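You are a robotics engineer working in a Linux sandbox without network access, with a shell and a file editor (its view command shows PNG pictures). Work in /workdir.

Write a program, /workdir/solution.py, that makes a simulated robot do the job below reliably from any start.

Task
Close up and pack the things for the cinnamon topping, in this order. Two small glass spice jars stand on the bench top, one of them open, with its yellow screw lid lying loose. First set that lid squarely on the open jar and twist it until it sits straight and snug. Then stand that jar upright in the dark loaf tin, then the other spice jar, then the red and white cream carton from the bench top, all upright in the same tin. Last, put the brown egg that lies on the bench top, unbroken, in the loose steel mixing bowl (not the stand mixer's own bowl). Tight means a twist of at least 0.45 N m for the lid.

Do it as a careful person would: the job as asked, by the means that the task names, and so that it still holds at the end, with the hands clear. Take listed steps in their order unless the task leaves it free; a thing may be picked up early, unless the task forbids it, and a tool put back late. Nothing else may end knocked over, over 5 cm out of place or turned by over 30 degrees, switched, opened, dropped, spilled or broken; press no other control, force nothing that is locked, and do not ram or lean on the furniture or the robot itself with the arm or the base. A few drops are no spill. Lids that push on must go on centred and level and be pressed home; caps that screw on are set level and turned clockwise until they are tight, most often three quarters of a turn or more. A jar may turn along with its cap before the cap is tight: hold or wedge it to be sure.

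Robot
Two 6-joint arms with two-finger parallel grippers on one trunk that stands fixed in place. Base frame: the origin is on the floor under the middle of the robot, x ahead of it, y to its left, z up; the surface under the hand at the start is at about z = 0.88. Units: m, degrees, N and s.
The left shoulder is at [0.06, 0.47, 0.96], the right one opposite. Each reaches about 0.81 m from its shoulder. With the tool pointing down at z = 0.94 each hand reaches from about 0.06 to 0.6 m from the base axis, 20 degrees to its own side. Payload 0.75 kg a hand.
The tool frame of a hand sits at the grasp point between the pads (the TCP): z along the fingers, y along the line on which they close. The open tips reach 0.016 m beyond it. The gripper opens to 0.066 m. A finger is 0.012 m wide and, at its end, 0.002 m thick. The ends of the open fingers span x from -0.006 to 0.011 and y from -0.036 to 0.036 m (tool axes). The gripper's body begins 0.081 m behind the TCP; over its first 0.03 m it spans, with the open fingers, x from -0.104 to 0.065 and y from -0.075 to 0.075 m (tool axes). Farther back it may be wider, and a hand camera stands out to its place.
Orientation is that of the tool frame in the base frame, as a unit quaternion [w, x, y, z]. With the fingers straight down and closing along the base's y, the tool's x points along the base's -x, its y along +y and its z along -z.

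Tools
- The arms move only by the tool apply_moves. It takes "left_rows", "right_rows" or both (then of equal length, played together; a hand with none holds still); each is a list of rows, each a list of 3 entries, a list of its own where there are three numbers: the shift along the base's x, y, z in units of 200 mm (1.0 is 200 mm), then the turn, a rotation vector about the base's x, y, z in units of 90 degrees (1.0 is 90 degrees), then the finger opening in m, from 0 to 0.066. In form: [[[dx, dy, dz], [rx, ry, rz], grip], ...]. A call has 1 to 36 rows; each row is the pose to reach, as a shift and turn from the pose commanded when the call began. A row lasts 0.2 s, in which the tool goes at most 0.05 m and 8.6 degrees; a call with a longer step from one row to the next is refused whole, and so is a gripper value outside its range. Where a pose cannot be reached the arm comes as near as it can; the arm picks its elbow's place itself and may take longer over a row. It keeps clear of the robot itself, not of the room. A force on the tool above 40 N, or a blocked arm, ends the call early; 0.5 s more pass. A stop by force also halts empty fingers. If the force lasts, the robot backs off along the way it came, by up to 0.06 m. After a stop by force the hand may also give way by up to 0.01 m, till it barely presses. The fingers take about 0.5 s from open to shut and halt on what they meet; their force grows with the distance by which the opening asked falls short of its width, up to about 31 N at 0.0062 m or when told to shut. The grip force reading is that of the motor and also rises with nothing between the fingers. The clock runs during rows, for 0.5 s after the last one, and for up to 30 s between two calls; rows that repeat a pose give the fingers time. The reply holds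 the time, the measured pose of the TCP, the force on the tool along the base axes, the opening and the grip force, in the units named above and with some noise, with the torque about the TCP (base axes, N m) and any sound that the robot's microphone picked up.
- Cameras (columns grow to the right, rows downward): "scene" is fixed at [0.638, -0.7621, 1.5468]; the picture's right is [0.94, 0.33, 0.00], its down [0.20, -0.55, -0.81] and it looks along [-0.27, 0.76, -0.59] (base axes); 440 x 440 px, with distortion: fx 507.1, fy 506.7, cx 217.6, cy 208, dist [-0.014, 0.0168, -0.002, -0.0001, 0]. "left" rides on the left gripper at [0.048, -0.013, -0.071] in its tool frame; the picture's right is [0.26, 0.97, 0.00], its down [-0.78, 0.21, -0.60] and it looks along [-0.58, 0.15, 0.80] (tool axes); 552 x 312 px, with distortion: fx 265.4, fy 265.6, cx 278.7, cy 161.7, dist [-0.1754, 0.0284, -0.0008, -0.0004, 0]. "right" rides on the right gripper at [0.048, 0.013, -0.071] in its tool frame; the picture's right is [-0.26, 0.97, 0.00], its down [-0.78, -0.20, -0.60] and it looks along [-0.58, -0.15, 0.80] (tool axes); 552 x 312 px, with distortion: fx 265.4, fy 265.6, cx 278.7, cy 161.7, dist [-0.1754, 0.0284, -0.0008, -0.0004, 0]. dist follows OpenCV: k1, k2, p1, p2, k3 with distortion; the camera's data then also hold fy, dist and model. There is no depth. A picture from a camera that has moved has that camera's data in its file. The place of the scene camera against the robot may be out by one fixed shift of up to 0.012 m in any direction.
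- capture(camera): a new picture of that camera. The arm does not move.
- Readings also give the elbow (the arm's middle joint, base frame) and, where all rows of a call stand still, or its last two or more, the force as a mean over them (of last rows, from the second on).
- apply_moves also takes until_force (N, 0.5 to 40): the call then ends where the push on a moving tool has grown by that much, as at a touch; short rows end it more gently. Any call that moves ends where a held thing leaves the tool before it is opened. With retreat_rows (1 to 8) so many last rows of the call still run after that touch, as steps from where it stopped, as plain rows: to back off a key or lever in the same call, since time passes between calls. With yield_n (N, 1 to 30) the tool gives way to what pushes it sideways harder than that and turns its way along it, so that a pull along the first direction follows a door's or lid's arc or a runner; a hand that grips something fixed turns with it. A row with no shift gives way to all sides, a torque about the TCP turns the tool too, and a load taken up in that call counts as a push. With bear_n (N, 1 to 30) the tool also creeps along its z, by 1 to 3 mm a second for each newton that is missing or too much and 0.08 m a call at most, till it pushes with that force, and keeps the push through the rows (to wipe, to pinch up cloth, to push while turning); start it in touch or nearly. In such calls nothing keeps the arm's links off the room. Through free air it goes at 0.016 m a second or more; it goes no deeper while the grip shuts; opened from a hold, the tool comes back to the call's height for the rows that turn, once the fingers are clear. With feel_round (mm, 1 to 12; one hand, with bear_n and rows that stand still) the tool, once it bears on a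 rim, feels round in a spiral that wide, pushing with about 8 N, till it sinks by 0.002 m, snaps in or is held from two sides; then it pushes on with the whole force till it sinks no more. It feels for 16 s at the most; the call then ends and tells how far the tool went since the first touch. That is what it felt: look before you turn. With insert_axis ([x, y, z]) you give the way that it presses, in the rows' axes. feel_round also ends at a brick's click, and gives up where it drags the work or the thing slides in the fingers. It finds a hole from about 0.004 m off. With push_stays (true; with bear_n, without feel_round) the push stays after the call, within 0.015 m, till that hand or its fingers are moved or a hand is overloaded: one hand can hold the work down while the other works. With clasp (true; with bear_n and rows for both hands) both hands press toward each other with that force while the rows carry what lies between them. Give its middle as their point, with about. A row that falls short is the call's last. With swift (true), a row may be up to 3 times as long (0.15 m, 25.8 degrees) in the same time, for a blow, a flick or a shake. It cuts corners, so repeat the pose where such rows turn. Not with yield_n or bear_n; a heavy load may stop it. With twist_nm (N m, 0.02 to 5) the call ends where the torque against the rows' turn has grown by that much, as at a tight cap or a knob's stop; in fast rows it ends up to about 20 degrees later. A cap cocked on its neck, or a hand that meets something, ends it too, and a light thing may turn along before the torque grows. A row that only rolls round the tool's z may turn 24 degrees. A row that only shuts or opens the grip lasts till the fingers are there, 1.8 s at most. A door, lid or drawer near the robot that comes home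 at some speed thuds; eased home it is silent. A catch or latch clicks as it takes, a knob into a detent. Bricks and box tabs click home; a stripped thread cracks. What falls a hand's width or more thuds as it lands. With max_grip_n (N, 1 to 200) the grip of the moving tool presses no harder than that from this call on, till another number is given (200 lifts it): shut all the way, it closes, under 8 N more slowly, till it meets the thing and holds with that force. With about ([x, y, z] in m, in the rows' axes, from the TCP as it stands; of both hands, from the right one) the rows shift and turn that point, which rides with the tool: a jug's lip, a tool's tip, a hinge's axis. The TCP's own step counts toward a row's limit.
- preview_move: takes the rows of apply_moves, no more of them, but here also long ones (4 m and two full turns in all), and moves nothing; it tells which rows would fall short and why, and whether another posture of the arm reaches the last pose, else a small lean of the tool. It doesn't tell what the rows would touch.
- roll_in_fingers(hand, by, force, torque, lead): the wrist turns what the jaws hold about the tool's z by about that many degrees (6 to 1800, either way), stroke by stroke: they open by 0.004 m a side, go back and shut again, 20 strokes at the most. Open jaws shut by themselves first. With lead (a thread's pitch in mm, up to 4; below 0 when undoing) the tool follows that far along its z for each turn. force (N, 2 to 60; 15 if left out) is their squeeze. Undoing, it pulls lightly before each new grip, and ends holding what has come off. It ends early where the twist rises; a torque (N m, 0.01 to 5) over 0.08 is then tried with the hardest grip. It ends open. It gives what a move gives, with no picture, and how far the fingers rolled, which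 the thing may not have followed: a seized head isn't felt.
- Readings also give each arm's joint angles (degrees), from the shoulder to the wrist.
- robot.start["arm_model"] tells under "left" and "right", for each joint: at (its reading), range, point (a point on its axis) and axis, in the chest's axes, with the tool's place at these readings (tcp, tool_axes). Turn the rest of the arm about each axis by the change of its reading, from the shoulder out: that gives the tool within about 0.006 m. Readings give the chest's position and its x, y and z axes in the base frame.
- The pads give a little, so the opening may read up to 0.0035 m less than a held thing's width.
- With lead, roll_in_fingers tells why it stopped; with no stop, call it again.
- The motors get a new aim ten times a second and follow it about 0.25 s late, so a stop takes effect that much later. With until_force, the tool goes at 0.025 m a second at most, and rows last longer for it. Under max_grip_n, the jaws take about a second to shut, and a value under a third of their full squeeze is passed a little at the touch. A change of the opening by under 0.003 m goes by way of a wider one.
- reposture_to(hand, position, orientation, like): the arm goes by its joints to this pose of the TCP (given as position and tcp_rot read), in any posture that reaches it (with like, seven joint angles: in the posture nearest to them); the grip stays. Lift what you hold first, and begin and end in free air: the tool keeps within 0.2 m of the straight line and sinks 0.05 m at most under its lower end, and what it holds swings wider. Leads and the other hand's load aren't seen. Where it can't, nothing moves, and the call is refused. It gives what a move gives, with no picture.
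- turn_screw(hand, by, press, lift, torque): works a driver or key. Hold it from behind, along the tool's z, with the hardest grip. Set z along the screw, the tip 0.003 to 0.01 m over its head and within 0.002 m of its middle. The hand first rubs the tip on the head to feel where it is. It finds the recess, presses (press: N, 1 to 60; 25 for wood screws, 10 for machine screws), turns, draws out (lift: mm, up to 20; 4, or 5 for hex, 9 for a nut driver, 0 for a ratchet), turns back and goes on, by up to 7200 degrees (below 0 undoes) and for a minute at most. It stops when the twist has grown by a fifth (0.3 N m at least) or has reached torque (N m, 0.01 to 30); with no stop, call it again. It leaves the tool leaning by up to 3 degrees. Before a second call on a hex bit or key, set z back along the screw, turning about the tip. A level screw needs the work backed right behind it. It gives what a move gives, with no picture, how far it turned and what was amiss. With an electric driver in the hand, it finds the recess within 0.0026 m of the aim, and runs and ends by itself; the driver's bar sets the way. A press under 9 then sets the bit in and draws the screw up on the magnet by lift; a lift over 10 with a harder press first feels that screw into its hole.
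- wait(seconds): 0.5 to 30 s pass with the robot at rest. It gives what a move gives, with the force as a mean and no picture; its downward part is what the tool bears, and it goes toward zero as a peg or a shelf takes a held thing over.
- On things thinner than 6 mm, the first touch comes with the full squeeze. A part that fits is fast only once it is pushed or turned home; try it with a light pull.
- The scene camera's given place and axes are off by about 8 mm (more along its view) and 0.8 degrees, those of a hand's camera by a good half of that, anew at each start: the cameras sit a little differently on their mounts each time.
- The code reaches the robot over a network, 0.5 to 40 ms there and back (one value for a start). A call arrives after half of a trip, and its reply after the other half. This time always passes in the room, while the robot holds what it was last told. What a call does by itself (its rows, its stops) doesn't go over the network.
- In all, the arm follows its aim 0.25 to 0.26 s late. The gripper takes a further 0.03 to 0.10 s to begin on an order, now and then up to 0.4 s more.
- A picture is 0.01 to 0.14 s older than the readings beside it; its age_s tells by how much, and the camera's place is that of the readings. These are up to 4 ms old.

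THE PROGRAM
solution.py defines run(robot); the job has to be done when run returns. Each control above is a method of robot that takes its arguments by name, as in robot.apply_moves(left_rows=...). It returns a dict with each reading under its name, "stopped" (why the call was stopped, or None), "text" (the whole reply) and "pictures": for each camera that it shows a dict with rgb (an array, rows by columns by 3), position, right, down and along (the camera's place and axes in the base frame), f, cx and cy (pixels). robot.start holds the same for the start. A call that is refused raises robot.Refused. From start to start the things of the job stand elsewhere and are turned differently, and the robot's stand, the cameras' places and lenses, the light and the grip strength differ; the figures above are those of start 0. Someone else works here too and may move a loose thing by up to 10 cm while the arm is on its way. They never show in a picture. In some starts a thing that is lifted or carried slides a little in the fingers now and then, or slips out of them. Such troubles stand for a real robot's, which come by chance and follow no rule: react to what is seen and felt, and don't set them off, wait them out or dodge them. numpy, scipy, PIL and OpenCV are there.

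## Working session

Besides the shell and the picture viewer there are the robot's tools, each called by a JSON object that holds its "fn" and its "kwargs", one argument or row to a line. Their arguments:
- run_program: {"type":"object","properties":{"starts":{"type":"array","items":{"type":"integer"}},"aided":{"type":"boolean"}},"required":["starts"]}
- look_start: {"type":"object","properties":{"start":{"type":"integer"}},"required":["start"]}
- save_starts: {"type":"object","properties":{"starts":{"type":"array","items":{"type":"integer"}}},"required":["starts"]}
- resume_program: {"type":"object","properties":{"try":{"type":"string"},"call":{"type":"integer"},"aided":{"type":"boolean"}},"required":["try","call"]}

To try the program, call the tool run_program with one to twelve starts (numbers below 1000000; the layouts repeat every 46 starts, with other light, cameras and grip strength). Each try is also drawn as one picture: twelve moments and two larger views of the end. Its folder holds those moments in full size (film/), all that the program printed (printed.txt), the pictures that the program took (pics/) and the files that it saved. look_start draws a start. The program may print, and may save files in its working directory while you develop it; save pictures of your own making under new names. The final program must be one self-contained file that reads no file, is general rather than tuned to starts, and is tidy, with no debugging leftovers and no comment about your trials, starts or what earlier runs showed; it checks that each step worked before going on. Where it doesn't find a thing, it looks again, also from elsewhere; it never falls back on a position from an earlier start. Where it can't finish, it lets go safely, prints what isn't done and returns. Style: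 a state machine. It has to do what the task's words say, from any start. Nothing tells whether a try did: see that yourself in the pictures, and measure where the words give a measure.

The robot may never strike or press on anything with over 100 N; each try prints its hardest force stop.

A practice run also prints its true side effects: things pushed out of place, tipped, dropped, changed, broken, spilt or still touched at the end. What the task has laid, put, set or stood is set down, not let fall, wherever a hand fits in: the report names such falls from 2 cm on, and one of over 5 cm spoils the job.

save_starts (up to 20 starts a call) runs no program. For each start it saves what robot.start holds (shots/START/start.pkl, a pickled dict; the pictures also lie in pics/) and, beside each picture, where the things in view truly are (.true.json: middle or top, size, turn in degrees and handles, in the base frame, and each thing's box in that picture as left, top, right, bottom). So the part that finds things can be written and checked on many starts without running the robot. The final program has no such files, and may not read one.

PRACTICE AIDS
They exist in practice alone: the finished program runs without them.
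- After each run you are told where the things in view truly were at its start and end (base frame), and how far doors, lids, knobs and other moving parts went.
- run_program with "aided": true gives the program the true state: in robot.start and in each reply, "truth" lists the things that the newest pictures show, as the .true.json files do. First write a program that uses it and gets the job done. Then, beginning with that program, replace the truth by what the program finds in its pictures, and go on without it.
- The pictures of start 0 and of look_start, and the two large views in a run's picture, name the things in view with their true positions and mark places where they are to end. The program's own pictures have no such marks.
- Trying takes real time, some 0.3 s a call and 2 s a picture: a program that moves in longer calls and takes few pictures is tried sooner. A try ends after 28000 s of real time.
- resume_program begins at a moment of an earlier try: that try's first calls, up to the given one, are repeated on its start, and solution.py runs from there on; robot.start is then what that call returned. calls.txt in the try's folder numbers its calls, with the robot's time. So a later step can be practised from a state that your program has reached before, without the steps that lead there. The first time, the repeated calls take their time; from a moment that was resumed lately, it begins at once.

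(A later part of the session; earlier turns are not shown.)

{"fn": "run_program", "kwargs": {
  "starts": [92000,92003,92007,92011,92016,92019,92024,92027,92032,92036,92039,92045],
  "aided": false
}}

```text
start 92000: the program ran to its end; ended at 432 s after 238 calls; force stops 0; side effects: none; picture: runs/051_start92000/film.png
truly, at the start (base frame, m): spice jar middle [0.4, -0.166, 0.93], turned 113.0 degrees; tin top [0.416, 0.02, 0.884], turned 93.0 degrees; spice jar middle [0.299, 0.19, 0.93], turned 9.0 degrees; single cream carton middle [0.435, 0.357, 0.946], turned -38.0 degrees; egg middle [0.285, -0.323, 0.899], turned 34.0 degrees; bowl top [0.661, -0.28, 0.884], turned -158.0 degrees; lid middle [0.299, 0.19, 0.974], turned 9.0 degrees; lid middle [0.31, -0.12, 0.889], turned -90.0 degrees; loaf tin middle [0.416, 0.02, 0.915], turned 93.0 degrees; lid middle [0.435, 0.357, 1.011], turned -38.0 degrees; raw bun middle [0.616, 0.08, 0.902]
truly, at the end (base frame, m): spice jar middle [0.422, -0.052, 0.934], turned 136.0 degrees; tin top [0.416, 0.02, 0.884], turned 93.0 degrees; spice jar middle [0.419, 0.013, 0.934], turned -4.0 degrees; single cream carton middle [0.414, 0.085, 0.95], turned -86.0 degrees; egg middle [0.655, -0.282, 0.903], turned -59.0 degrees; bowl top [0.661, -0.28, 0.884], turned -158.0 degrees; lid middle [0.414, 0.085, 1.015], turned -86.0 degrees; lid middle [0.422, -0.052, 0.979], turned 18.0 degrees; lid middle [0.419, 0.013, 0.978], turned -4.0 degrees
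truly, parts that move: second steel cabinet drawer slides from 0 (shut) to 475 (open) mm: 0 at the start, 0 to 0 on the way, 0 at the end; stand mixer beater turns from 0 (shut) to 180 (open) degrees: 0 at the start, 0 to 0 on the way, 0 at the end; top steel cabinet drawer slides from 0 (shut) to 475 (open) mm: 0 at the start, 0 to 0 on the way, 0 at the end; stand mixer head turns from 0 (shut) to 50 (open) degrees: -0 at the start, -0 to -0 on the way, -0 at the end; dial turns from 0 (shut) to 355 (open) degrees: 0 at the start, 0 to 0 on the way, 0 at the end
The job is done.

start 92003: the program ran to its end; ended at 457 s after 252 calls; force stops 0; side effects: none; picture: runs/051_start92003/film.png
truly, at the start (base frame, m): spice jar middle [0.462, -0.124, 0.93], turned -93.0 degrees; spice jar middle [0.342, 0.222, 0.93], turned -71.0 degrees; single cream carton middle [0.444, 0.397, 0.946], turned 5.0 degrees; egg middle [0.366, -0.208, 0.9], turned -123.0 degrees; lid middle [0.342, 0.222, 0.974], turned -71.0 degrees; lid middle [0.36, -0.07, 0.889], turned -90.0 degrees; lid middle [0.444, 0.397, 1.011], turned 5.0 degrees; loaf tin middle [0.49, 0.05, 0.915], turned -90.0 degrees
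truly, at the end (base frame, m): spice jar middle [0.49, -0.026, 0.934], turned -101.0 degrees; spice jar middle [0.495, 0.042, 0.934], turned -86.0 degrees; single cream carton middle [0.495, 0.11, 0.95], turned 0.0 degrees; lid middle [0.495, 0.11, 1.015], turned 0.0 degrees; lid middle [0.495, 0.042, 0.978], turned -86.0 degrees
truly, parts that move: top steel cabinet drawer slides from 0 (shut) to 475 (open) mm: 0 at the start, 0 to 0 on the way, 0 at the end; second steel cabinet drawer slides from 0 (shut) to 475 (open) mm: 0 at the start, 0 to 0 on the way, 0 at the end; stand mixer beater turns from 0 (shut) to 180 (open) degrees: 0 at the start, 0 to 0 on the way, 0 at the end; microwave power dial turns from 0 (shut) to 180 (open) degrees: 180 at the start, 180 to 180 on the way, 180 at the end; microwave timer dial turns from 0 (shut) to 300 (open) degrees: 0 at the start, 0 to 0 on the way, 0 at the end; stand mixer head turns from 0 (shut) to 50 (open) degrees: -0 at the start, -0 to -0 on the way, -0 at the end; right bench fridge door turns from 0 (shut) to 105 (open) degrees: 0 at the start, 0 to 0 on the way, 0 at the end
The job is done.

start 92007: the program ran to its end; ended at 490 s after 280 calls; force stops 0; side effects: none; picture: runs/051_start92007/film.png
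truly, at the start (base frame, m): spice jar middle [0.546, -0.276, 0.93], turned 94.0 degrees; tin top [0.468, -0.034, 0.884], turned 88.0 degrees; spice jar middle [0.352, 0.054, 0.93], turned -147.0 degrees; single cream carton middle [0.339, 0.185, 0.946], turned 106.0 degrees; egg middle [0.379, -0.316, 0.899], turned 15.0 degrees; bowl top [0.71, -0.167, 0.884], turned 95.0 degrees; lid middle [0.36, -0.17, 0.889], turned -90.0 degrees; lid middle [0.339, 0.185, 1.011], turned 106.0 degrees; lid middle [0.352, 0.054, 0.974], turned -147.0 degrees; loaf tin middle [0.468, -0.034, 0.915], turned 88.0 degrees
truly, at the end (base frame, m): spice jar middle [0.468, -0.105, 0.934], turned 176.0 degrees; spice jar middle [0.47, -0.028, 0.934], turned -176.0 degrees; single cream carton middle [0.47, 0.031, 0.95], turned 88.0 degrees; egg middle [0.7, -0.158, 0.903], turned -46.0 degrees; bowl top [0.709, -0.161, 0.884], turned 86.0 degrees; lid middle [0.468, -0.105, 0.979], turned 64.0 degrees; lid middle [0.47, 0.031, 1.015], turned 88.0 degrees; lid middle [0.47, -0.028, 0.978], turned -176.0 degrees
truly, parts that move: top steel cabinet drawer slides from 0 (shut) to 475 (open) mm: 0 at the start, 0 to 0 on the way, 0 at the end; second steel cabinet drawer slides from 0 (shut) to 475 (open) mm: 0 at the start, 0 to 0 on the way, 0 at the end
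The job is done.

start 92011: the program ran to its end; ended at 404 s after 217 calls; force stops 0; side effects: none; picture: runs/051_start92011/film.png
truly, at the start (base frame, m): spice jar middle [0.339, -0.194, 0.93], turned 11.0 degrees; tin top [0.49, 0.0, 0.884], turned -90.0 degrees; spice jar middle [0.424, 0.258, 0.93], turned -79.0 degrees; single cream carton middle [0.416, 0.35, 0.946], turned -171.0 degrees; egg middle [0.503, -0.359, 0.899], turned -170.0 degrees; lid middle [0.36, -0.12, 0.889], turned -90.0 degrees; lid middle [0.424, 0.258, 0.974], turned -79.0 degrees; loaf tin middle [0.49, 0.0, 0.915], turned -90.0 degrees
truly, at the end (base frame, m): spice jar middle [0.497, -0.068, 0.934], turned -11.0 degrees; spice jar middle [0.494, 0.009, 0.934], turned -125.0 degrees; single cream carton middle [0.49, 0.067, 0.95], turned 180.0 degrees; egg middle [0.632, -0.277, 0.903], turned -72.0 degrees; lid middle [0.49, 0.067, 1.015], turned 180.0 degrees; lid middle [0.497, -0.068, 0.979], turned 50.0 degrees
truly, parts that move: top steel cabinet drawer slides from 0 (shut) to 475 (open) mm: 0 at the start, 0 to 0 on the way, 0 at the end; second steel cabinet drawer slides from 0 (shut) to 475 (open) mm: 0 at the start, 0 to 0 on the way, 0 at the end; stand mixer beater turns from 0 (shut) to 180 (open) degrees: 0 at the start, 0 to 0 on the way, 0 at the end; right bench fridge door turns from 0 (shut) to 105 (open) degrees: 0 at the start, 0 to 0 on the way, 0 at the end; microwave power dial turns from 0 (shut) to 180 (open) degrees: 180 at the start, 180 to 180 on the way, 180 at the end
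The job is done.

start 92016: the program ran to its end; ended at 550 s after 310 calls; force stops 0; side effects: none; picture: runs/051_start92016/film.png
truly, at the start (base frame, m): spice jar middle [0.335, -0.213, 0.93], turned 139.0 degrees; tin top [0.49, 0.1, 0.884], turned -90.0 degrees; spice jar middle [0.346, 0.22, 0.93], turned -171.0 degrees; single cream carton middle [0.46, 0.419, 0.946], turned 85.0 degrees; egg middle [0.479, -0.124, 0.899], turned 16.0 degrees; bowl top [0.678, -0.18, 0.884], turned 20.0 degrees; lid middle [0.346, 0.22, 0.974], turned -171.0 degrees; lid middle [0.36, -0.02, 0.889], turned -90.0 degrees; loaf tin middle [0.49, 0.1, 0.915], turned -90.0 degrees; lid middle [0.46, 0.419, 1.011], turned 85.0 degrees
truly, at the end (base frame, m): spice jar middle [0.49, 0.028, 0.934], turned 117.0 degrees; tin top [0.49, 0.1, 0.884], turned -90.0 degrees; spice jar middle [0.492, 0.093, 0.934], turned 162.0 degrees; single cream carton middle [0.496, 0.167, 0.95], turned 90.0 degrees; egg middle [0.675, -0.187, 0.903], turned 94.0 degrees; bowl top [0.679, -0.181, 0.884], turned 17.0 degrees; lid middle [0.496, 0.167, 1.015], turned 90.0 degrees; lid middle [0.492, 0.093, 0.978], turned 162.0 degrees; baking tray middle [0.434, -0.653, 0.893], turned -82.0 degrees; stiff baking liner middle [0.434, -0.653, 0.882], turned -82.0 degrees; loaf tin middle [0.49, 0.1, 0.915], turned -90.0 degrees; lid middle [0.49, 0.028, 0.979], turned -7.0 degrees
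truly, parts that move: top steel cabinet drawer slides from 0 (shut) to 475 (open) mm: 0 at the start, 0 to 0 on the way, 0 at the end; second steel cabinet drawer slides from 0 (shut) to 475 (open) mm: 0 at the start, 0 to 0 on the way, 0 at the end; stand mixer beater turns from 0 (shut) to 180 (open) degrees: 0 at the start, 0 to 0 on the way, 0 at the end; stand mixer head turns from 0 (shut) to 50 (open) degrees: -0 at the start, -0 to -0 on the way, -0 at the end; dial turns from 0 (shut) to 355 (open) degrees: 0 at the start, 0 to 0 on the way, 0 at the end
Setback in carry: the carton has slid in the fingers
The job is done.

start 92019: the program ran to its end; ended at 544 s after 316 calls; force stops 0; side effects: none; picture: runs/051_start92019/film.png
truly, at the start (base frame, m): spice jar middle [0.288, -0.308, 0.93], turned 14.0 degrees; tin top [0.44, 0.0, 0.884], turned -90.0 degrees; spice jar middle [0.286, 0.065, 0.93], turned -156.0 degrees; single cream carton middle [0.347, 0.272, 0.946], turned -163.0 degrees; egg middle [0.3, -0.383, 0.899], turned -83.0 degrees; lid middle [0.347, 0.272, 1.011], turned -163.0 degrees; lid middle [0.31, -0.12, 0.889], turned -90.0 degrees; lid middle [0.286, 0.065, 0.974], turned -156.0 degrees; loaf tin middle [0.44, 0.0, 0.915], turned -90.0 degrees; stand mixer beater middle [0.7, 0.49, 1.011], turned to 0.0 degrees (shut 0.0, open 180.0); mixer bowl middle [0.7, 0.472, 0.996], turned -90.0 degrees; microwave power dial middle [0.646, 0.741, 1.074], turned to 180.0 degrees (shut 0.0, open 180.0)
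truly, at the end (base frame, m): spice jar middle [0.443, -0.07, 0.934], turned 27.0 degrees; tin top [0.443, 0.001, 0.884], turned -92.0 degrees; spice jar middle [0.448, -0.007, 0.934], turned -159.0 degrees; single cream carton middle [0.444, 0.064, 0.95], turned -179.0 degrees; egg middle [0.692, -0.156, 0.903], turned 165.0 degrees; lid middle [0.443, -0.07, 0.979], turned 11.0 degrees; lid middle [0.444, 0.064, 1.015], turned -179.0 degrees; lid middle [0.448, -0.007, 0.978], turned -159.0 degrees
truly, parts that move: stand mixer beater turns from 0 (shut) to 180 (open) degrees: 0 at the start, 0 to 0 on the way, 0 at the end; microwave power dial turns from 0 (shut) to 180 (open) degrees: 180 at the start, 180 to 180 on the way, 180 at the end; top steel cabinet drawer slides from 0 (shut) to 475 (open) mm: 0 at the start, 0 to 0 on the way, 0 at the end; second steel cabinet drawer slides from 0 (shut) to 475 (open) mm: 0 at the start, 0 to 0 on the way, 0 at the end; stand mixer head turns from 0 (shut) to 50 (open) degrees: -0 at the start, -0 to -0 on the way, -0 at the end; dry goods cupboard door turns from 0 (shut) to 108 (open) degrees: 0 at the start, 0 to 0 on the way, 0 at the end
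Setback in carry: the open jar is not where it was
The job is done.

start 92024: the program ran to its end; ended at 483 s after 272 calls; force stops 0; side effects: none; picture: runs/051_start92024/film.png
truly, at the start (base frame, m): spice jar middle [0.345, -0.228, 0.93], turned -38.0 degrees; spice jar middle [0.28, 0.081, 0.93], turned 126.0 degrees; single cream carton middle [0.381, 0.256, 0.946], turned -167.0 degrees; egg middle [0.438, -0.415, 0.899], turned -97.0 degrees; lid middle [0.381, 0.256, 1.011], turned -167.0 degrees; lid middle [0.31, -0.12, 0.889], turned -90.0 degrees; lid middle [0.28, 0.081, 0.974], turned 126.0 degrees; loaf tin middle [0.44, 0.0, 0.915], turned -90.0 degrees; stand mixer beater middle [0.7, 0.49, 1.011], turned to 0.0 degrees (shut 0.0, open 180.0); steel mixing bowl middle [0.653, -0.241, 0.927], turned 103.0 degrees; mixer bowl middle [0.7, 0.472, 0.996], turned -90.0 degrees; microwave power dial middle [0.646, 0.741, 1.074], turned to 180.0 degrees (shut 0.0, open 180.0)
truly, at the end (base frame, m): spice jar middle [0.442, -0.072, 0.934], turned -47.0 degrees; tin top [0.44, 0.0, 0.884], turned -90.0 degrees; spice jar middle [0.441, -0.005, 0.934], turned 131.0 degrees; single cream carton middle [0.44, 0.063, 0.95], turned -179.0 degrees; egg middle [0.641, -0.236, 0.904], turned -81.0 degrees; lid middle [0.44, 0.063, 1.015], turned -179.0 degrees; lid middle [0.442, -0.072, 0.979], turned 3.0 degrees
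truly, parts that move: stand mixer beater turns from 0 (shut) to 180 (open) degrees: 0 at the start, 0 to 0 on the way, 0 at the end; microwave power dial turns from 0 (shut) to 180 (open) degrees: 180 at the start, 180 to 180 on the way, 180 at the end; top steel cabinet drawer slides from 0 (shut) to 475 (open) mm: 0 at the start, 0 to 0 on the way, 0 at the end; second steel cabinet drawer slides from 0 (shut) to 475 (open) mm: 0 at the start, 0 to 0 on the way, 0 at the end; dry goods cupboard door turns from 0 (shut) to 108 (open) degrees: 0 at the start, 0 to 0 on the way, 0 at the end
Setback in carry: the open jar is not where it was
The job is done.

start 92027: the program ran to its end; ended at 486 s after 269 calls; force stops 0; side effects: none; picture: runs/051_start92027/film.png
truly, at the start (base frame, m): spice jar middle [0.537, -0.158, 0.93], turned -108.0 degrees; tin top [0.54, 0.05, 0.884], turned -90.0 degrees; spice jar middle [0.425, 0.1, 0.93], turned -156.0 degrees; single cream carton middle [0.469, 0.25, 0.946], turned -17.0 degrees; egg middle [0.502, -0.39, 0.899], turned -57.0 degrees; lid middle [0.425, 0.1, 0.974], turned -156.0 degrees; lid middle [0.469, 0.25, 1.011], turned -17.0 degrees; lid middle [0.41, -0.07, 0.889], turned -90.0 degrees; loaf tin middle [0.54, 0.05, 0.915], turned -90.0 degrees
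truly, at the end (base frame, m): spice jar middle [0.542, -0.021, 0.934], turned -125.0 degrees; spice jar middle [0.542, 0.051, 0.934], turned -156.0 degrees; single cream carton middle [0.54, 0.116, 0.95], turned 0.0 degrees; egg middle [0.699, -0.113, 0.904], turned -92.0 degrees; lid middle [0.54, 0.116, 1.015], turned 0.0 degrees
truly, parts that move: top steel cabinet drawer slides from 0 (shut) to 475 (open) mm: 0 at the start, 0 to 0 on the way, 0 at the end; second steel cabinet drawer slides from 0 (shut) to 475 (open) mm: 0 at the start, 0 to 0 on the way, 0 at the end; stand mixer beater turns from 0 (shut) to 180 (open) degrees: 0 at the start, 0 to 0 on the way, 0 at the end; dry goods cupboard door turns from 0 (shut) to 108 (open) degrees: 0 at the start, 0 to 0 on the way, 0 at the end
The job is done.

start 92032: the program ran to its end; ended at 401 s after 223 calls; force stops 0; side effects: none; picture: runs/051_start92032/film.png
truly, at the start (base frame, m): spice jar middle [0.352, -0.143, 0.93], turned 167.0 degrees; tin top [0.49, 0.05, 0.884], turned -90.0 degrees; spice jar middle [0.331, 0.269, 0.93], turned 86.0 degrees; single cream carton middle [0.484, 0.41, 0.946], turned -126.0 degrees; egg middle [0.406, -0.202, 0.9], turned -67.0 degrees; lid middle [0.331, 0.269, 0.974], turned 86.0 degrees; lid middle [0.36, -0.07, 0.889], turned -90.0 degrees; loaf tin middle [0.49, 0.05, 0.915], turned -90.0 degrees; lid middle [0.484, 0.41, 1.011], turned -126.0 degrees; steel mixing bowl middle [0.606, -0.232, 0.927], turned 107.0 degrees
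truly, at the end (base frame, m): spice jar middle [0.494, -0.02, 0.934], turned 147.0 degrees; spice jar middle [0.488, 0.042, 0.934], turned 57.0 degrees; single cream carton middle [0.487, 0.114, 0.95], turned -179.0 degrees; egg middle [0.605, -0.231, 0.903], turned 134.0 degrees; lid middle [0.487, 0.114, 1.015], turned -179.0 degrees; steel mixing bowl middle [0.606, -0.232, 0.927], turned 107.0 degrees; lid middle [0.488, 0.042, 0.978], turned 57.0 degrees
truly, parts that move: top steel cabinet drawer slides from 0 (shut) to 475 (open) mm: 0 at the start, 0 to 0 on the way, 0 at the end; second steel cabinet drawer slides from 0 (shut) to 475 (open) mm: 0 at the start, 0 to 0 on the way, 0 at the end; right bench fridge door turns from 0 (shut) to 105 (open) degrees: 0 at the start, 0 to 0 on the way, 0 at the end; stand mixer beater turns from 0 (shut) to 180 (open) degrees: 0 at the start, 0 to 0 on the way, 0 at the end; stand mixer head turns from 0 (shut) to 50 (open) degrees: -0 at the start, -0 to -0 on the way, -0 at the end
The job is done.

start 92036: the program ran to its end; ended at 508 s after 289 calls; force stops 0; side effects: none; picture: runs/051_start92036/film.png
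truly, at the start (base frame, m): spice jar middle [0.328, -0.204, 0.93], turned 44.0 degrees; tin top [0.44, 0.0, 0.884], turned -90.0 degrees; spice jar middle [0.297, 0.246, 0.93], turned -1.0 degrees; single cream carton middle [0.321, 0.166, 0.946], turned -39.0 degrees; egg middle [0.435, -0.318, 0.9], turned 93.0 degrees; bowl top [0.683, -0.172, 0.884], turned 167.0 degrees; lid middle [0.31, -0.12, 0.889], turned -90.0 degrees; lid middle [0.297, 0.246, 0.974], turned -1.0 degrees; lid middle [0.321, 0.166, 1.011], turned -40.0 degrees; loaf tin middle [0.44, 0.0, 0.915], turned -90.0 degrees; stand mixer beater middle [0.7, 0.49, 1.011], turned to 0.0 degrees (shut 0.0, open 180.0); mixer bowl middle [0.7, 0.472, 0.996], turned -90.0 degrees; steel mixing bowl middle [0.683, -0.172, 0.927], turned 167.0 degrees; microwave power dial middle [0.645, 0.742, 1.074], turned to 180.0 degrees (shut 0.0, open 180.0)
truly, at the end (base frame, m): spice jar middle [0.442, -0.061, 0.934], turned 40.0 degrees; tin top [0.438, 0.001, 0.884], turned -89.0 degrees; spice jar middle [0.435, -0.007, 0.934], turned -15.0 degrees; single cream carton middle [0.441, 0.066, 0.95], turned -1.0 degrees; egg middle [0.668, -0.183, 0.904], turned 95.0 degrees; bowl top [0.686, -0.169, 0.884], turned 179.0 degrees; lid middle [0.441, 0.066, 1.015], turned -1.0 degrees; lid middle [0.442, -0.061, 0.979], turned -8.0 degrees; lid middle [0.435, -0.007, 0.978], turned -15.0 degrees
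truly, parts that move: stand mixer beater turns from 0 (shut) to 180 (open) degrees: 0 at the start, 0 to 0 on the way, 0 at the end; microwave power dial turns from 0 (shut) to 180 (open) degrees: 180 at the start, 180 to 180 on the way, 180 at the end; top steel cabinet drawer slides from 0 (shut) to 475 (open) mm: 0 at the start, 0 to 0 on the way, 0 at the end; second steel cabinet drawer slides from 0 (shut) to 475 (open) mm: 0 at the start, 0 to 0 on the way, 0 at the end; right bench fridge door turns from 0 (shut) to 105 (open) degrees: 0 at the start, 0 to 0 on the way, 0 at the end
The job is done.

start 92039: the program ran to its end; ended at 509 s after 274 calls; force stops 0; side effects: none; picture: runs/051_start92039/film.png
truly, at the start (base frame, m): spice jar middle [0.501, -0.21, 0.93], turned -94.0 degrees; tin top [0.54, 0.0, 0.884], turned -90.0 degrees; spice jar middle [0.382, 0.098, 0.93], turned -136.0 degrees; single cream carton middle [0.539, 0.262, 0.946], turned 87.0 degrees; egg middle [0.452, -0.357, 0.899], turned 71.0 degrees; lid middle [0.41, -0.12, 0.889], turned -90.0 degrees; lid middle [0.382, 0.098, 0.974], turned -136.0 degrees; loaf tin middle [0.54, 0.0, 0.915], turned -90.0 degrees
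truly, at the end (base frame, m): spice jar middle [0.542, -0.06, 0.934], turned -75.0 degrees; tin top [0.54, 0.0, 0.884], turned -90.0 degrees; spice jar middle [0.543, 0.013, 0.934], turned -150.0 degrees; single cream carton middle [0.538, 0.066, 0.95], turned 87.0 degrees; egg middle [0.678, -0.269, 0.903], turned -37.0 degrees; lid middle [0.538, 0.066, 1.015], turned 87.0 degrees
truly, parts that move: top steel cabinet drawer slides from 0 (shut) to 475 (open) mm: 0 at the start, 0 to 0 on the way, 0 at the end; second steel cabinet drawer slides from 0 (shut) to 475 (open) mm: 0 at the start, 0 to 0 on the way, 0 at the end; stand mixer beater turns from 0 (shut) to 180 (open) degrees: 0 at the start, 0 to 0 on the way, 0 at the end; stand mixer head turns from 0 (shut) to 50 (open) degrees: -0 at the start, -0 to -0 on the way, -0 at the end; stand mixer speed dial turns from 0 (shut) to 120 (open) degrees: 0 at the start, 0 to 0 on the way, 0 at the end; dry goods cupboard door turns from 0 (shut) to 108 (open) degrees: 0 at the start, 0 to 0 on the way, 0 at the end
The job is done.

start 92045: the program ran to its end; ended at 502 s after 267 calls; force stops 0; side effects: none; picture: runs/051_start92045/film.png
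truly, at the start (base frame, m): spice jar middle [0.331, -0.196, 0.93], turned -64.0 degrees; tin top [0.49, 0.05, 0.884], turned -90.0 degrees; spice jar middle [0.324, 0.094, 0.93], turned 169.0 degrees; single cream carton middle [0.481, 0.411, 0.946], turned -22.0 degrees; egg middle [0.549, -0.177, 0.899], turned 56.0 degrees; lid middle [0.324, 0.094, 0.974], turned 169.0 degrees; lid middle [0.36, -0.07, 0.889], turned -90.0 degrees; loaf tin middle [0.49, 0.05, 0.915], turned -90.0 degrees; lid middle [0.481, 0.411, 1.011], turned -22.0 degrees
truly, at the end (base frame, m): spice jar middle [0.503, -0.019, 0.934], turned -81.0 degrees; spice jar middle [0.491, 0.039, 0.934], turned 168.0 degrees; single cream carton middle [0.481, 0.112, 0.95], turned -91.0 degrees; lid middle [0.481, 0.112, 1.015], turned -91.0 degrees; lid middle [0.491, 0.039, 0.978], turned 168.0 degrees
truly, parts that move: top steel cabinet drawer slides from 0 (shut) to 475 (open) mm: 0 at the start, 0 to 0 on the way, 0 at the end; second steel cabinet drawer slides from 0 (shut) to 475 (open) mm: 0 at the start, 0 to 0 on the way, 0 at the end; stand mixer beater turns from 0 (shut) to 180 (open) degrees: 0 at the start, 0 to 0 on the way, 0 at the end; stand mixer head turns from 0 (shut) to 50 (open) degrees: -0 at the start, -0 to -0 on the way, -0 at the end
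The job is done.
```

```bash
cd /workdir && cat dev/fin.py && python3 dev/fin.py 051 && ls -la m1.png m2.png dev/m1.png dev/m2.png 2>/dev/null
```

```text
"""fin.py RUN: per start the last right-hand picture taken from over the bowl, and the last look at the tin"""
import glob,json,sys,cv2,numpy as np,os
def mont(ims,n):
    h,w=ims[0].shape[:2]; ims=ims+[np.zeros_like(ims[0])]*(-len(ims)%n)
    return np.vstack([np.hstack(ims[i:i+n]) for i in range(0,len(ims),n)])
A=[];B=[]
for d in sorted(glob.glob(f'/workdir/runs/{sys.argv[1]}*')):
    js=sorted(glob.glob(d+'/pics/*_right.json'),key=lambda p:int(os.path.basename(p).split('_')[0]))
    P=[(j,json.load(open(j))) for j in js[-14:]]
    near=[j for j,c in P if c['position'][0]>.42 and c['position'][1]<-.08]
    im=cv2.imread(near[-1][:-5]+'.png'); im=(255*(im/255)**.7).astype(np.uint8); im=cv2.resize(im,None,fx=.66,fy=.66)
    cv2.putText(im,d.split('start')[1]+' '+os.path.basename(near[-1])[:3],(4,18),0,.6,(0,255,0),2); A.append(im)
    f=sorted(glob.glob(d+'/film/*.png'))[-1]; im=cv2.imread(f); h,w=im.shape[:2]
    im=cv2.resize(im[int(.33*h):int(.78*h),int(.3*w):],(400,257),interpolation=cv2.INTER_CUBIC); im=(255*(im/255)**.75).astype(np.uint8)
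    cv2.putText(im,d.split('start')[1],(4,18),0,.6,(0,255,0),2); B.append(im)
cv2.imwrite('/workdir/m1.png',mont(A,4)); cv2.imwrite('/workdir/m2.png',mont(B,4))
-rw-r--r-- 1 agent agent 2029207 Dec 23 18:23 dev/m1.png
-rw-r--r-- 1 agent agent 2285153 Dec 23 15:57 dev/m2.png
-rw-r--r-- 1 agent agent 1420261 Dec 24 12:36 m1.png
-rw-r--r-- 1 agent agent 1369398 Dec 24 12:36 m2.png
```

View /workdir/m1.png

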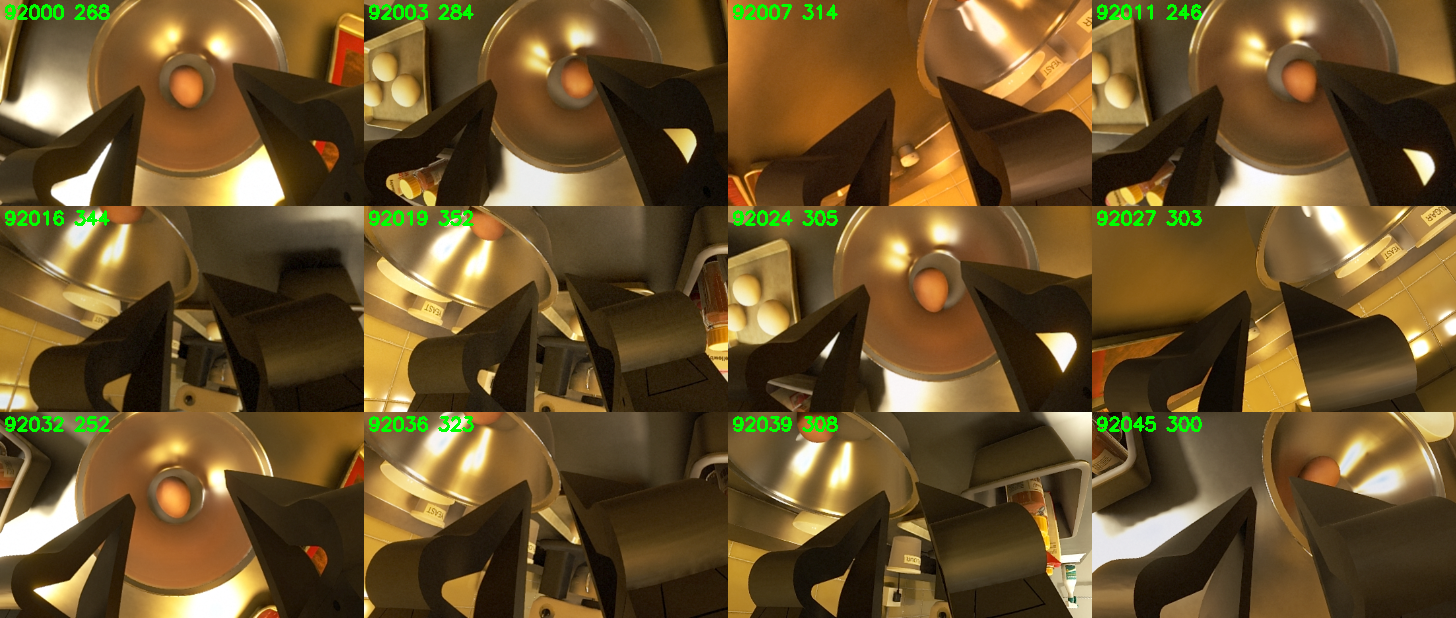

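View /workdir/m2.png

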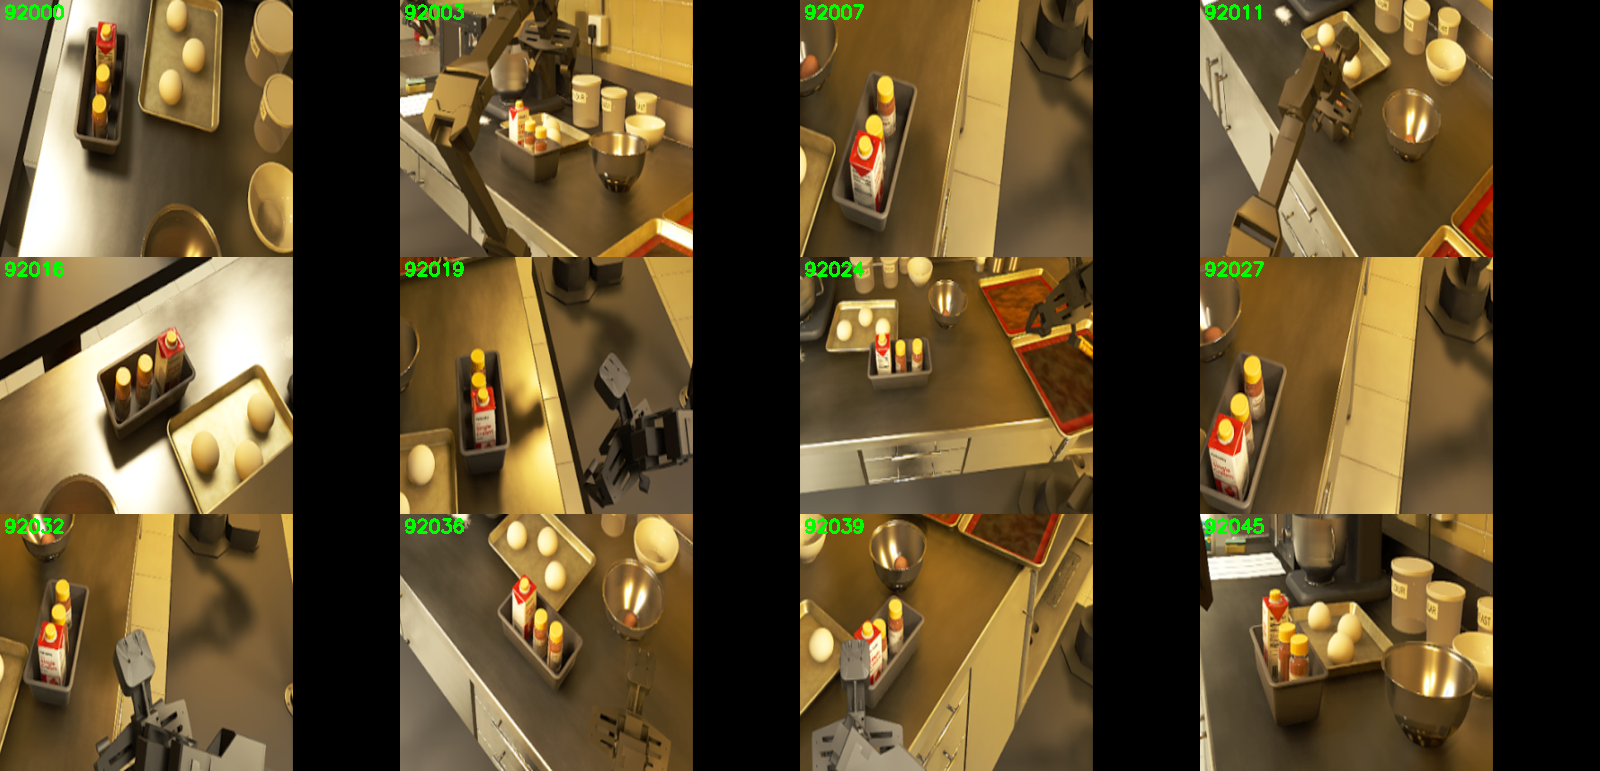

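```bash
cd /workdir && for s in 92019 92024 92016; do echo == $s; cat runs/051_start$s/printed.txt; ls runs/051_start$s; done; sed -n 1,5p runs/051_start92019/calls.txt | cut -c1-250; grep -n "not where it was" -B25 -A5 solution.py | sed -n 1,120p
```

```text
== 92019
Setback in carry: the open jar is not where it was
The job is done.
calls.txt
film
film.png
pics
printed.txt
solution.py
== 92024
Setback in carry: the open jar is not where it was
The job is done.
calls.txt
film
film.png
pics
printed.txt
solution.py
== 92016
Setback in carry: the carton has slid in the fingers
The job is done.
calls.txt
film
film.png
pics
printed.txt
solution.py
1 4.0 s apply_moves
2 8.3 s apply_moves
3 8.3 s capture
4 13.6 s apply_moves
5 13.6 s capture
1667-        hand.grip = grip.before
1668-        self.park(self.other(hand), self.things[self.errand.destination or name].middle())
1669-        self.swing(hand, backed(self.things[name].pose @ grasp, grip.stand_off))
1670-        if not self.spot(hand, name) or norm(self.things[name].middle() - planned) > 0.012:
1671-            return self.choose
1672-        self.close_on(hand, name, self.things[name].pose @ grasp, grip, grip.stand_off)
1673-        if name == "bowl":
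1674-            return self.slide
1675-        hand.load_view, hand.aloft = self.look(hand), True
1676-        hand.move(self.transfer.way[0] if self.transfer.way else shifted(hand.pose(), 0.015 * UP), step=0.015)
1677-        return self.carry if self.errand.goals else self.carry_egg
1678-
1679-    def check_load(self):
1680-        """Check that the thing is still well held, and that its destination is still in its place."""
1681-        hand = self.hand
1682-        if not GRIPS[self.things[hand.load].shape].fits(hand.width()):
1683-            raise Setback(f"the {hand.load} has left the fingers")
1684-        own, destination = self.look(hand), self.errand.destination
1685-        if self.track_load(hand, own) > 0.015 and self.attempts[hand.load] < 5:
1686-            self.put_down(hand)
1687-            raise Setback(f"the {hand.load} has slid in the fingers")
1688-        over = destination and norm((self.things[destination].middle() - hand.pose()[:3, 3])[:2]) < 0.1
1689-        jar = self.things["open jar"]
1690-        self.track([own, self.look(self.other(hand))], destination if over else None)
1691-        if destination in self.lost or (destination == "open jar" and self.things["open jar"] is not jar):
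1692:            raise Setback(f"the {destination} is not where it was")
1693-
1694-    def carry(self):
1695-        """Bring the held thing over its goal, which is planned anew from each look."""
1696-        hand = self.hand
1697-        for _ in range(5):
```

```bash
cd /workdir && for s in 92019 92024; do echo == $s; cut -c1-130 runs/051_start$s/calls.txt | awk 'NR>=1 && NR<=170' | awk '{printf "%s | ", $0} NR%4==0 {print ""}' | cut -c1-330; done
```

```text
== 92019
1 4.0 s apply_moves | 2 8.3 s apply_moves | 3 8.3 s capture | 4 13.6 s apply_moves | 
5 13.6 s capture | 6 16.9 s apply_moves | 7 16.9 s capture | 8 20.5 s apply_moves | 
9 20.5 s capture | 10 25.0 s apply_moves | 11 25.0 s capture | 12 28.1 s apply_moves | 
13 28.1 s capture | 14 31.9 s apply_moves | 15 31.9 s capture | 16 34.4 s apply_moves | 
17 34.4 s capture | 18 36.3 s apply_moves | 19 36.3 s capture | 20 40.3 s apply_moves | 
21 40.3 s capture | 22 43.0 s apply_moves | 23 43.0 s capture | 24 48.7 s apply_moves | 
25 55.3 s apply_moves | 26 55.3 s capture | 27 59.4 s apply_moves | 28 59.4 s capture | 
29 61.9 s apply_moves | 30 61.9 s capture | 31 65.7 s apply_moves | 32 65.7 s capture | 
33 67.6 s apply_moves | 34 67.6 s capture | 35 70.9 s apply_moves | 36 70.9 s capture | 
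37 74.5 s apply_moves | 38 74.5 s capture | 39 78.0 s apply_moves | 40 78.0 s capture | 
41 82.1 s apply_moves | 42 82.1 s capture | 43 86.9 s apply_moves | 44 86.9 s capture | 
45 90.6 s apply_moves | 46 90.6 s capture | 47 95.3 s apply_moves | 48 127.8 s apply_moves | 
49 131.6 s apply_moves | 50 131.6 s capture | 51 133.7 s apply_moves | 52 134.8 s apply_moves | 
53 136.4 s apply_moves | 54 136.4 s capture | 55 138.0 s apply_moves | 56 138.0 s capture | 
57 138.1 s capture | 58 143.8 s apply_moves | 59 143.8 s capture | 60 144.0 s capture | 
61 146.6 s apply_moves | 62 148.3 s apply_moves | 63 149.6 s apply_moves | 64 150.3 s apply_moves | 
65 151.4 s apply_moves | 66 153.3 s apply_moves | 67 153.3 s capture | 68 155.3 s apply_moves | 
69 160.6 s apply_moves | 70 160.6 s capture | 71 160.6 s capture | 72 166.3 s apply_moves | 
73 166.3 s capture | 74 170.6 s apply_moves | 75 170.6 s capture | 76 171.8 s apply_moves | 
77 173.7 s apply_moves | 78 174.8 s apply_moves | 79 175.9 s apply_moves | 80 175.9 s capture | 
81 178.6 s apply_moves | 82 178.6 s capture | 83 178.7 s capture | 84 183.1 s apply_moves | 
85 183.1 s capture | 86 187.0 s apply_moves | 87 187.0 s capture | 88 191.1 s apply_moves | 
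89 191.1 s capture | 90 197.5 s apply_moves | 91 197.5 s capture | 92 197.6 s capture | 
93 197.6 s capture | 94 199.7 s apply_moves | 95 199.7 s capture | 96 199.7 s capture | 
97 202.8 s apply_moves | 98 203.9 s apply_moves | 99 205.0 s apply_moves | 100 206.7 s apply_moves | 
101 208.1 s apply_moves | 102 209.0 s apply_moves | 103 210.1 s apply_moves | 104 212.2 s apply_moves | 
105 212.2 s capture | 106 216.3 s apply_moves | 107 216.3 s capture | 108 216.3 s capture | 
109 221.4 s apply_moves | 110 221.4 s capture | 111 226.6 s apply_moves | 112 226.6 s capture | 
113 228.5 s apply_moves | 114 229.6 s apply_moves | 115 230.7 s apply_moves | 116 231.8 s apply_moves | 
117 233.4 s apply_moves | 118 233.4 s capture | 119 236.2 s apply_moves | 120 236.2 s capture | 
121 236.2 s capture | 122 239.0 s apply_moves | 123 239.0 s capture | 124 239.0 s capture | 
125 240.3 s apply_moves | 126 241.4 s apply_moves | 127 242.5 s apply_moves | 128 244.2 s apply_moves | 
129 245.4 s apply_moves | 130 246.5 s apply_moves | 131 248.2 s apply_moves | 132 249.3 s apply_moves | 
133 250.4 s apply_moves | 134 251.5 s apply_moves | 135 252.6 s apply_moves | 136 254.1 s apply_moves | 
137 255.2 s apply_moves | 138 256.3 s apply_moves | 139 257.4 s apply_moves | 140 258.5 s apply_moves | 
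141 260.0 s apply_moves | 142 261.1 s apply_moves | 143 262.8 s apply_moves | 144 263.9 s apply_moves | 
145 265.3 s apply_moves | 146 266.0 s apply_moves | 147 267.1 s apply_moves | 148 269.2 s apply_moves | 
149 269.2 s capture | 150 274.7 s apply_moves | 151 274.7 s capture | 152 274.7 s capture | 
153 282.6 s apply_moves | 154 284.6 s apply_moves | 155 284.6 s capture | 156 285.7 s apply_moves | 
157 287.4 s apply_moves | 158 288.5 s apply_moves | 159 289.8 s apply_moves | 160 290.5 s apply_moves | 
161 296.6 s apply_moves | 162 296.6 s capture | 163 297.8 s apply_moves | 164 299.3 s apply_moves | 
165 300.4 s apply_moves | 166 301.5 s apply_moves | 167 302.6 s apply_moves | 168 306.1 s apply_moves | 
169 309.6 s apply_moves | 170 313.1 s apply_moves | 
== 92024
1 4.3 s apply_moves | 2 8.7 s apply_moves | 3 8.7 s capture | 4 14.3 s apply_moves | 
5 14.3 s capture | 6 17.5 s apply_moves | 7 17.5 s capture | 8 21.0 s apply_moves | 
9 21.0 s capture | 10 25.6 s apply_moves | 11 25.6 s capture | 12 28.8 s apply_moves | 
13 28.8 s capture | 14 32.5 s apply_moves | 15 32.5 s capture | 16 35.1 s apply_moves | 
17 35.1 s capture | 18 37.1 s apply_moves | 19 37.1 s capture | 20 41.2 s apply_moves | 
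21 41.3 s capture | 22 44.0 s apply_moves | 23 44.0 s capture | 24 49.8 s apply_moves | 
25 56.3 s apply_moves | 26 56.4 s capture | 27 60.5 s apply_moves | 28 60.5 s capture | 
29 63.1 s apply_moves | 30 63.1 s capture | 31 66.8 s apply_moves | 32 66.9 s capture | 
33 68.8 s apply_moves | 34 68.8 s capture | 35 72.2 s apply_moves | 36 72.2 s capture | 
37 75.7 s apply_moves | 38 75.8 s capture | 39 79.3 s apply_moves | 40 79.3 s capture | 
41 83.3 s apply_moves | 42 83.3 s capture | 43 88.0 s apply_moves | 44 88.1 s capture | 
45 91.8 s apply_moves | 46 91.8 s capture | 47 96.6 s apply_moves | 48 128.9 s apply_moves | 
49 133.1 s apply_moves | 50 133.1 s capture | 51 135.3 s apply_moves | 52 136.4 s apply_moves | 
53 137.6 s apply_moves | 54 137.6 s capture | 55 139.1 s apply_moves | 56 139.2 s capture | 
57 139.3 s capture | 58 144.2 s apply_moves | 59 144.2 s capture | 60 144.4 s capture | 
61 147.1 s apply_moves | 62 148.9 s apply_moves | 63 150.4 s apply_moves | 64 151.1 s apply_moves | 
65 152.2 s apply_moves | 66 154.2 s apply_moves | 67 154.2 s capture | 68 159.6 s apply_moves | 
69 159.6 s capture | 70 159.6 s capture | 71 166.3 s apply_moves | 72 166.3 s capture | 
73 168.3 s apply_moves | 74 172.6 s apply_moves | 75 172.7 s capture | 76 173.8 s apply_moves | 
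77 175.7 s apply_moves | 78 176.9 s apply_moves | 79 178.5 s apply_moves | 80 178.5 s capture | 
81 181.3 s apply_moves | 82 181.3 s capture | 83 181.3 s capture | 84 185.8 s apply_moves | 
85 185.8 s capture | 86 189.8 s apply_moves | 87 189.8 s capture | 88 193.9 s apply_moves | 
89 193.9 s capture | 90 200.3 s apply_moves | 91 200.3 s capture | 92 200.5 s capture | 
93 200.5 s capture | 94 202.5 s apply_moves | 95 202.5 s capture | 96 202.6 s capture | 
97 204.4 s apply_moves | 98 204.5 s capture | 99 204.5 s capture | 100 207.7 s apply_moves | 
101 208.8 s apply_moves | 102 210.5 s apply_moves | 103 211.9 s apply_moves | 104 212.6 s apply_moves | 
105 213.5 s apply_moves | 106 215.7 s apply_moves | 107 215.7 s capture | 108 219.8 s apply_moves | 
109 219.8 s capture | 110 219.9 s capture | 111 225.3 s apply_moves | 112 225.3 s capture | 
113 230.5 s apply_moves | 114 230.5 s capture | 115 232.5 s apply_moves | 116 233.6 s apply_moves | 
117 235.3 s apply_moves | 118 235.3 s capture | 119 238.0 s apply_moves | 120 238.1 s capture | 
121 238.1 s capture | 122 240.9 s apply_moves | 123 240.9 s capture | 124 241.0 s capture | 
125 242.3 s apply_moves | 126 243.4 s apply_moves | 127 244.6 s apply_moves | 128 246.1 s apply_moves | 
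129 247.4 s apply_moves | 130 248.8 s apply_moves | 131 249.5 s apply_moves | 132 250.6 s apply_moves | 
133 252.7 s apply_moves | 134 252.7 s capture | 135 258.3 s apply_moves | 136 258.3 s capture | 
137 258.3 s capture | 138 266.3 s apply_moves | 139 268.0 s apply_moves | 140 268.1 s capture | 
141 269.2 s apply_moves | 142 271.0 s apply_moves | 143 272.1 s apply_moves | 144 273.7 s apply_moves | 
145 274.5 s apply_moves | 146 280.9 s apply_moves | 147 280.9 s capture | 148 282.0 s apply_moves | 
149 283.6 s apply_moves | 150 284.7 s apply_moves | 151 285.8 s apply_moves | 152 287.5 s apply_moves | 
153 288.6 s apply_moves | 154 292.1 s apply_moves | 155 295.8 s apply_moves | 156 299.3 s apply_moves | 
157 302.8 s apply_moves | 158 306.4 s apply_moves | 159 311.4 s apply_moves | 160 312.1 s apply_moves | 
161 312.9 s apply_moves | 162 313.6 s apply_moves | 163 314.7 s apply_moves | 164 316.6 s apply_moves | 
165 323.0 s apply_moves | 166 324.2 s apply_moves | 167 325.2 s apply_moves | 168 326.9 s apply_moves | 
169 326.9 s capture | 170 328.9 s apply_moves | 
```

```bash
cd /workdir && ls runs/051_start92019/pics | grep png | awk -F_ '$1>=76 && $1<=125' | tr '\n' ' '; echo; ls runs/051_start92024/pics | grep png | awk -F_ '$1>=76 && $1<=125' | tr '\n' ' '; echo; grep -n "def track" -A42 solution.py | sed -n 1,150p
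```

```text
076_left.png 084_right.png 088_left.png 089_right.png 091_right.png 094_right.png 099_right.png 101_right.png 102_left.png 105_left.png 107_left.png 109_left.png 112_left.png 113_right.png 114_left.png 116_right.png 117_left.png 
076_left.png 084_right.png 086_left.png 087_right.png 090_right.png 093_right.png 099_right.png 101_right.png 102_left.png 105_left.png 107_left.png 109_left.png 112_left.png 113_right.png 114_left.png 116_right.png 117_left.png 119_right.png 120_left.png 
1424:    def track(self, views, needed=None):
1425-        """Check that the things in view are still in their places, and search for those that are not."""
1426-        unseen = self.lost | {hand.load for hand in self.hands}
1427-        for name in [name for name in self.things if name not in unseen]:
1428-            showing = self.in_view(name, views)
1429-            if (showing or name == needed) and not self.stays(name, showing or views):
1430-                self.search(name)
1431-
1432:    def track_load(self, hand, view):
1433-        """See how the held thing sits in the fingers, in which it may have slid or turned. Returns how far it sank."""
1434-        tool, thing = hand.pose(), self.things[hand.load]
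1435-        thing.pose = tool @ np.linalg.inv(hand.grasp)
1436-        x, y, z = tool[:3, :3].T
1437-        moves = np.r_[np.c_[[0.004 * x, 0.003 * y, 0.005 * z], np.zeros((3, 3))], [np.r_[0.0, 0.0, 0.0, 0.1 * y]]]
1438-        slide = slide_by_print(thing, hand.load_view, view) if thing.shape.height > 0.08 else None
1439-        slides = np.arange(0.0, max(thing.top() - tool[2, 3], 0.0) + 0.016, 0.009) if slide is None else [slide]
1440-        guesses = [Thing(thing.shape, shifted(thing.pose, -slide * UP)) for slide in slides]
1441-        fits = [fit(guess, [view], moves, self.room.others(hand.load), (1.0, 0.5, 0.2, 0.08)) for guess in guesses]
1442-        best = max(fits, key=lambda seen: seen.score * seen.shown / (seen.shown + 60) + 0.06 * (seen is fits[0]))
1443-        best = self.things[hand.load] = best if best.score > self.SEEN else guesses[0]
1444-        hand.grasp, hand.load_view = np.linalg.inv(best.pose) @ tool, view
1445-        return thing.middle()[2] - best.middle()[2]
1446-
1447-
1448-# ---------------------------------------------------------------------------------------------
1449-# The job as a state machine: each state returns the next one
1450-# ---------------------------------------------------------------------------------------------
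1451-
1452-# A thing to move, a function that gives its goals and their costs (none for the egg), and what it goes in or on.
1453-Errand = collections.namedtuple("Errand", "name goals destination")
1454-
1455-
1456-class Job(Scout):
1457-    """survey -> choose, which takes up the first open step, and to which every step comes back by review:
1458-
1459-        choose -> [find_neck] -> pick -> carry -> set_down -> review     a jar, the lid or the carton
1460-        choose -> hold_jar -> tighten ... -> release_jar -> review       the lid is screwed tight
1461-        choose -> pick -> carry_egg -> review                            the egg
1462-        choose -> pick -> slide -> review                                the bowl, into reach and back
1463-        choose -> seek -> choose                                         a thing is lost
1464-
1465-    A state whose check fails leads to recover, and too many of those to give_up.
1466-    """
1467-
1468-    MOST_SETBACKS, MOST_ATTEMPTS = 30, 12
1469-    AWKWARD = {"lid": 15, "egg": 50}  # the cost of a plan from which the thing is first moved to a better place
1470-    # Torque readings, which hold about 0.08 N m of the wrist's own friction, and degrees of turn.
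1471-    SNUG, ENOUGH, TIGHT, FIRM = 0.4, 0.53, 0.58, 0.68
1472-    LEAST_TURN, MOST_TURN = 100, 800
1473-
1474-    def __init__(self, robot):
```

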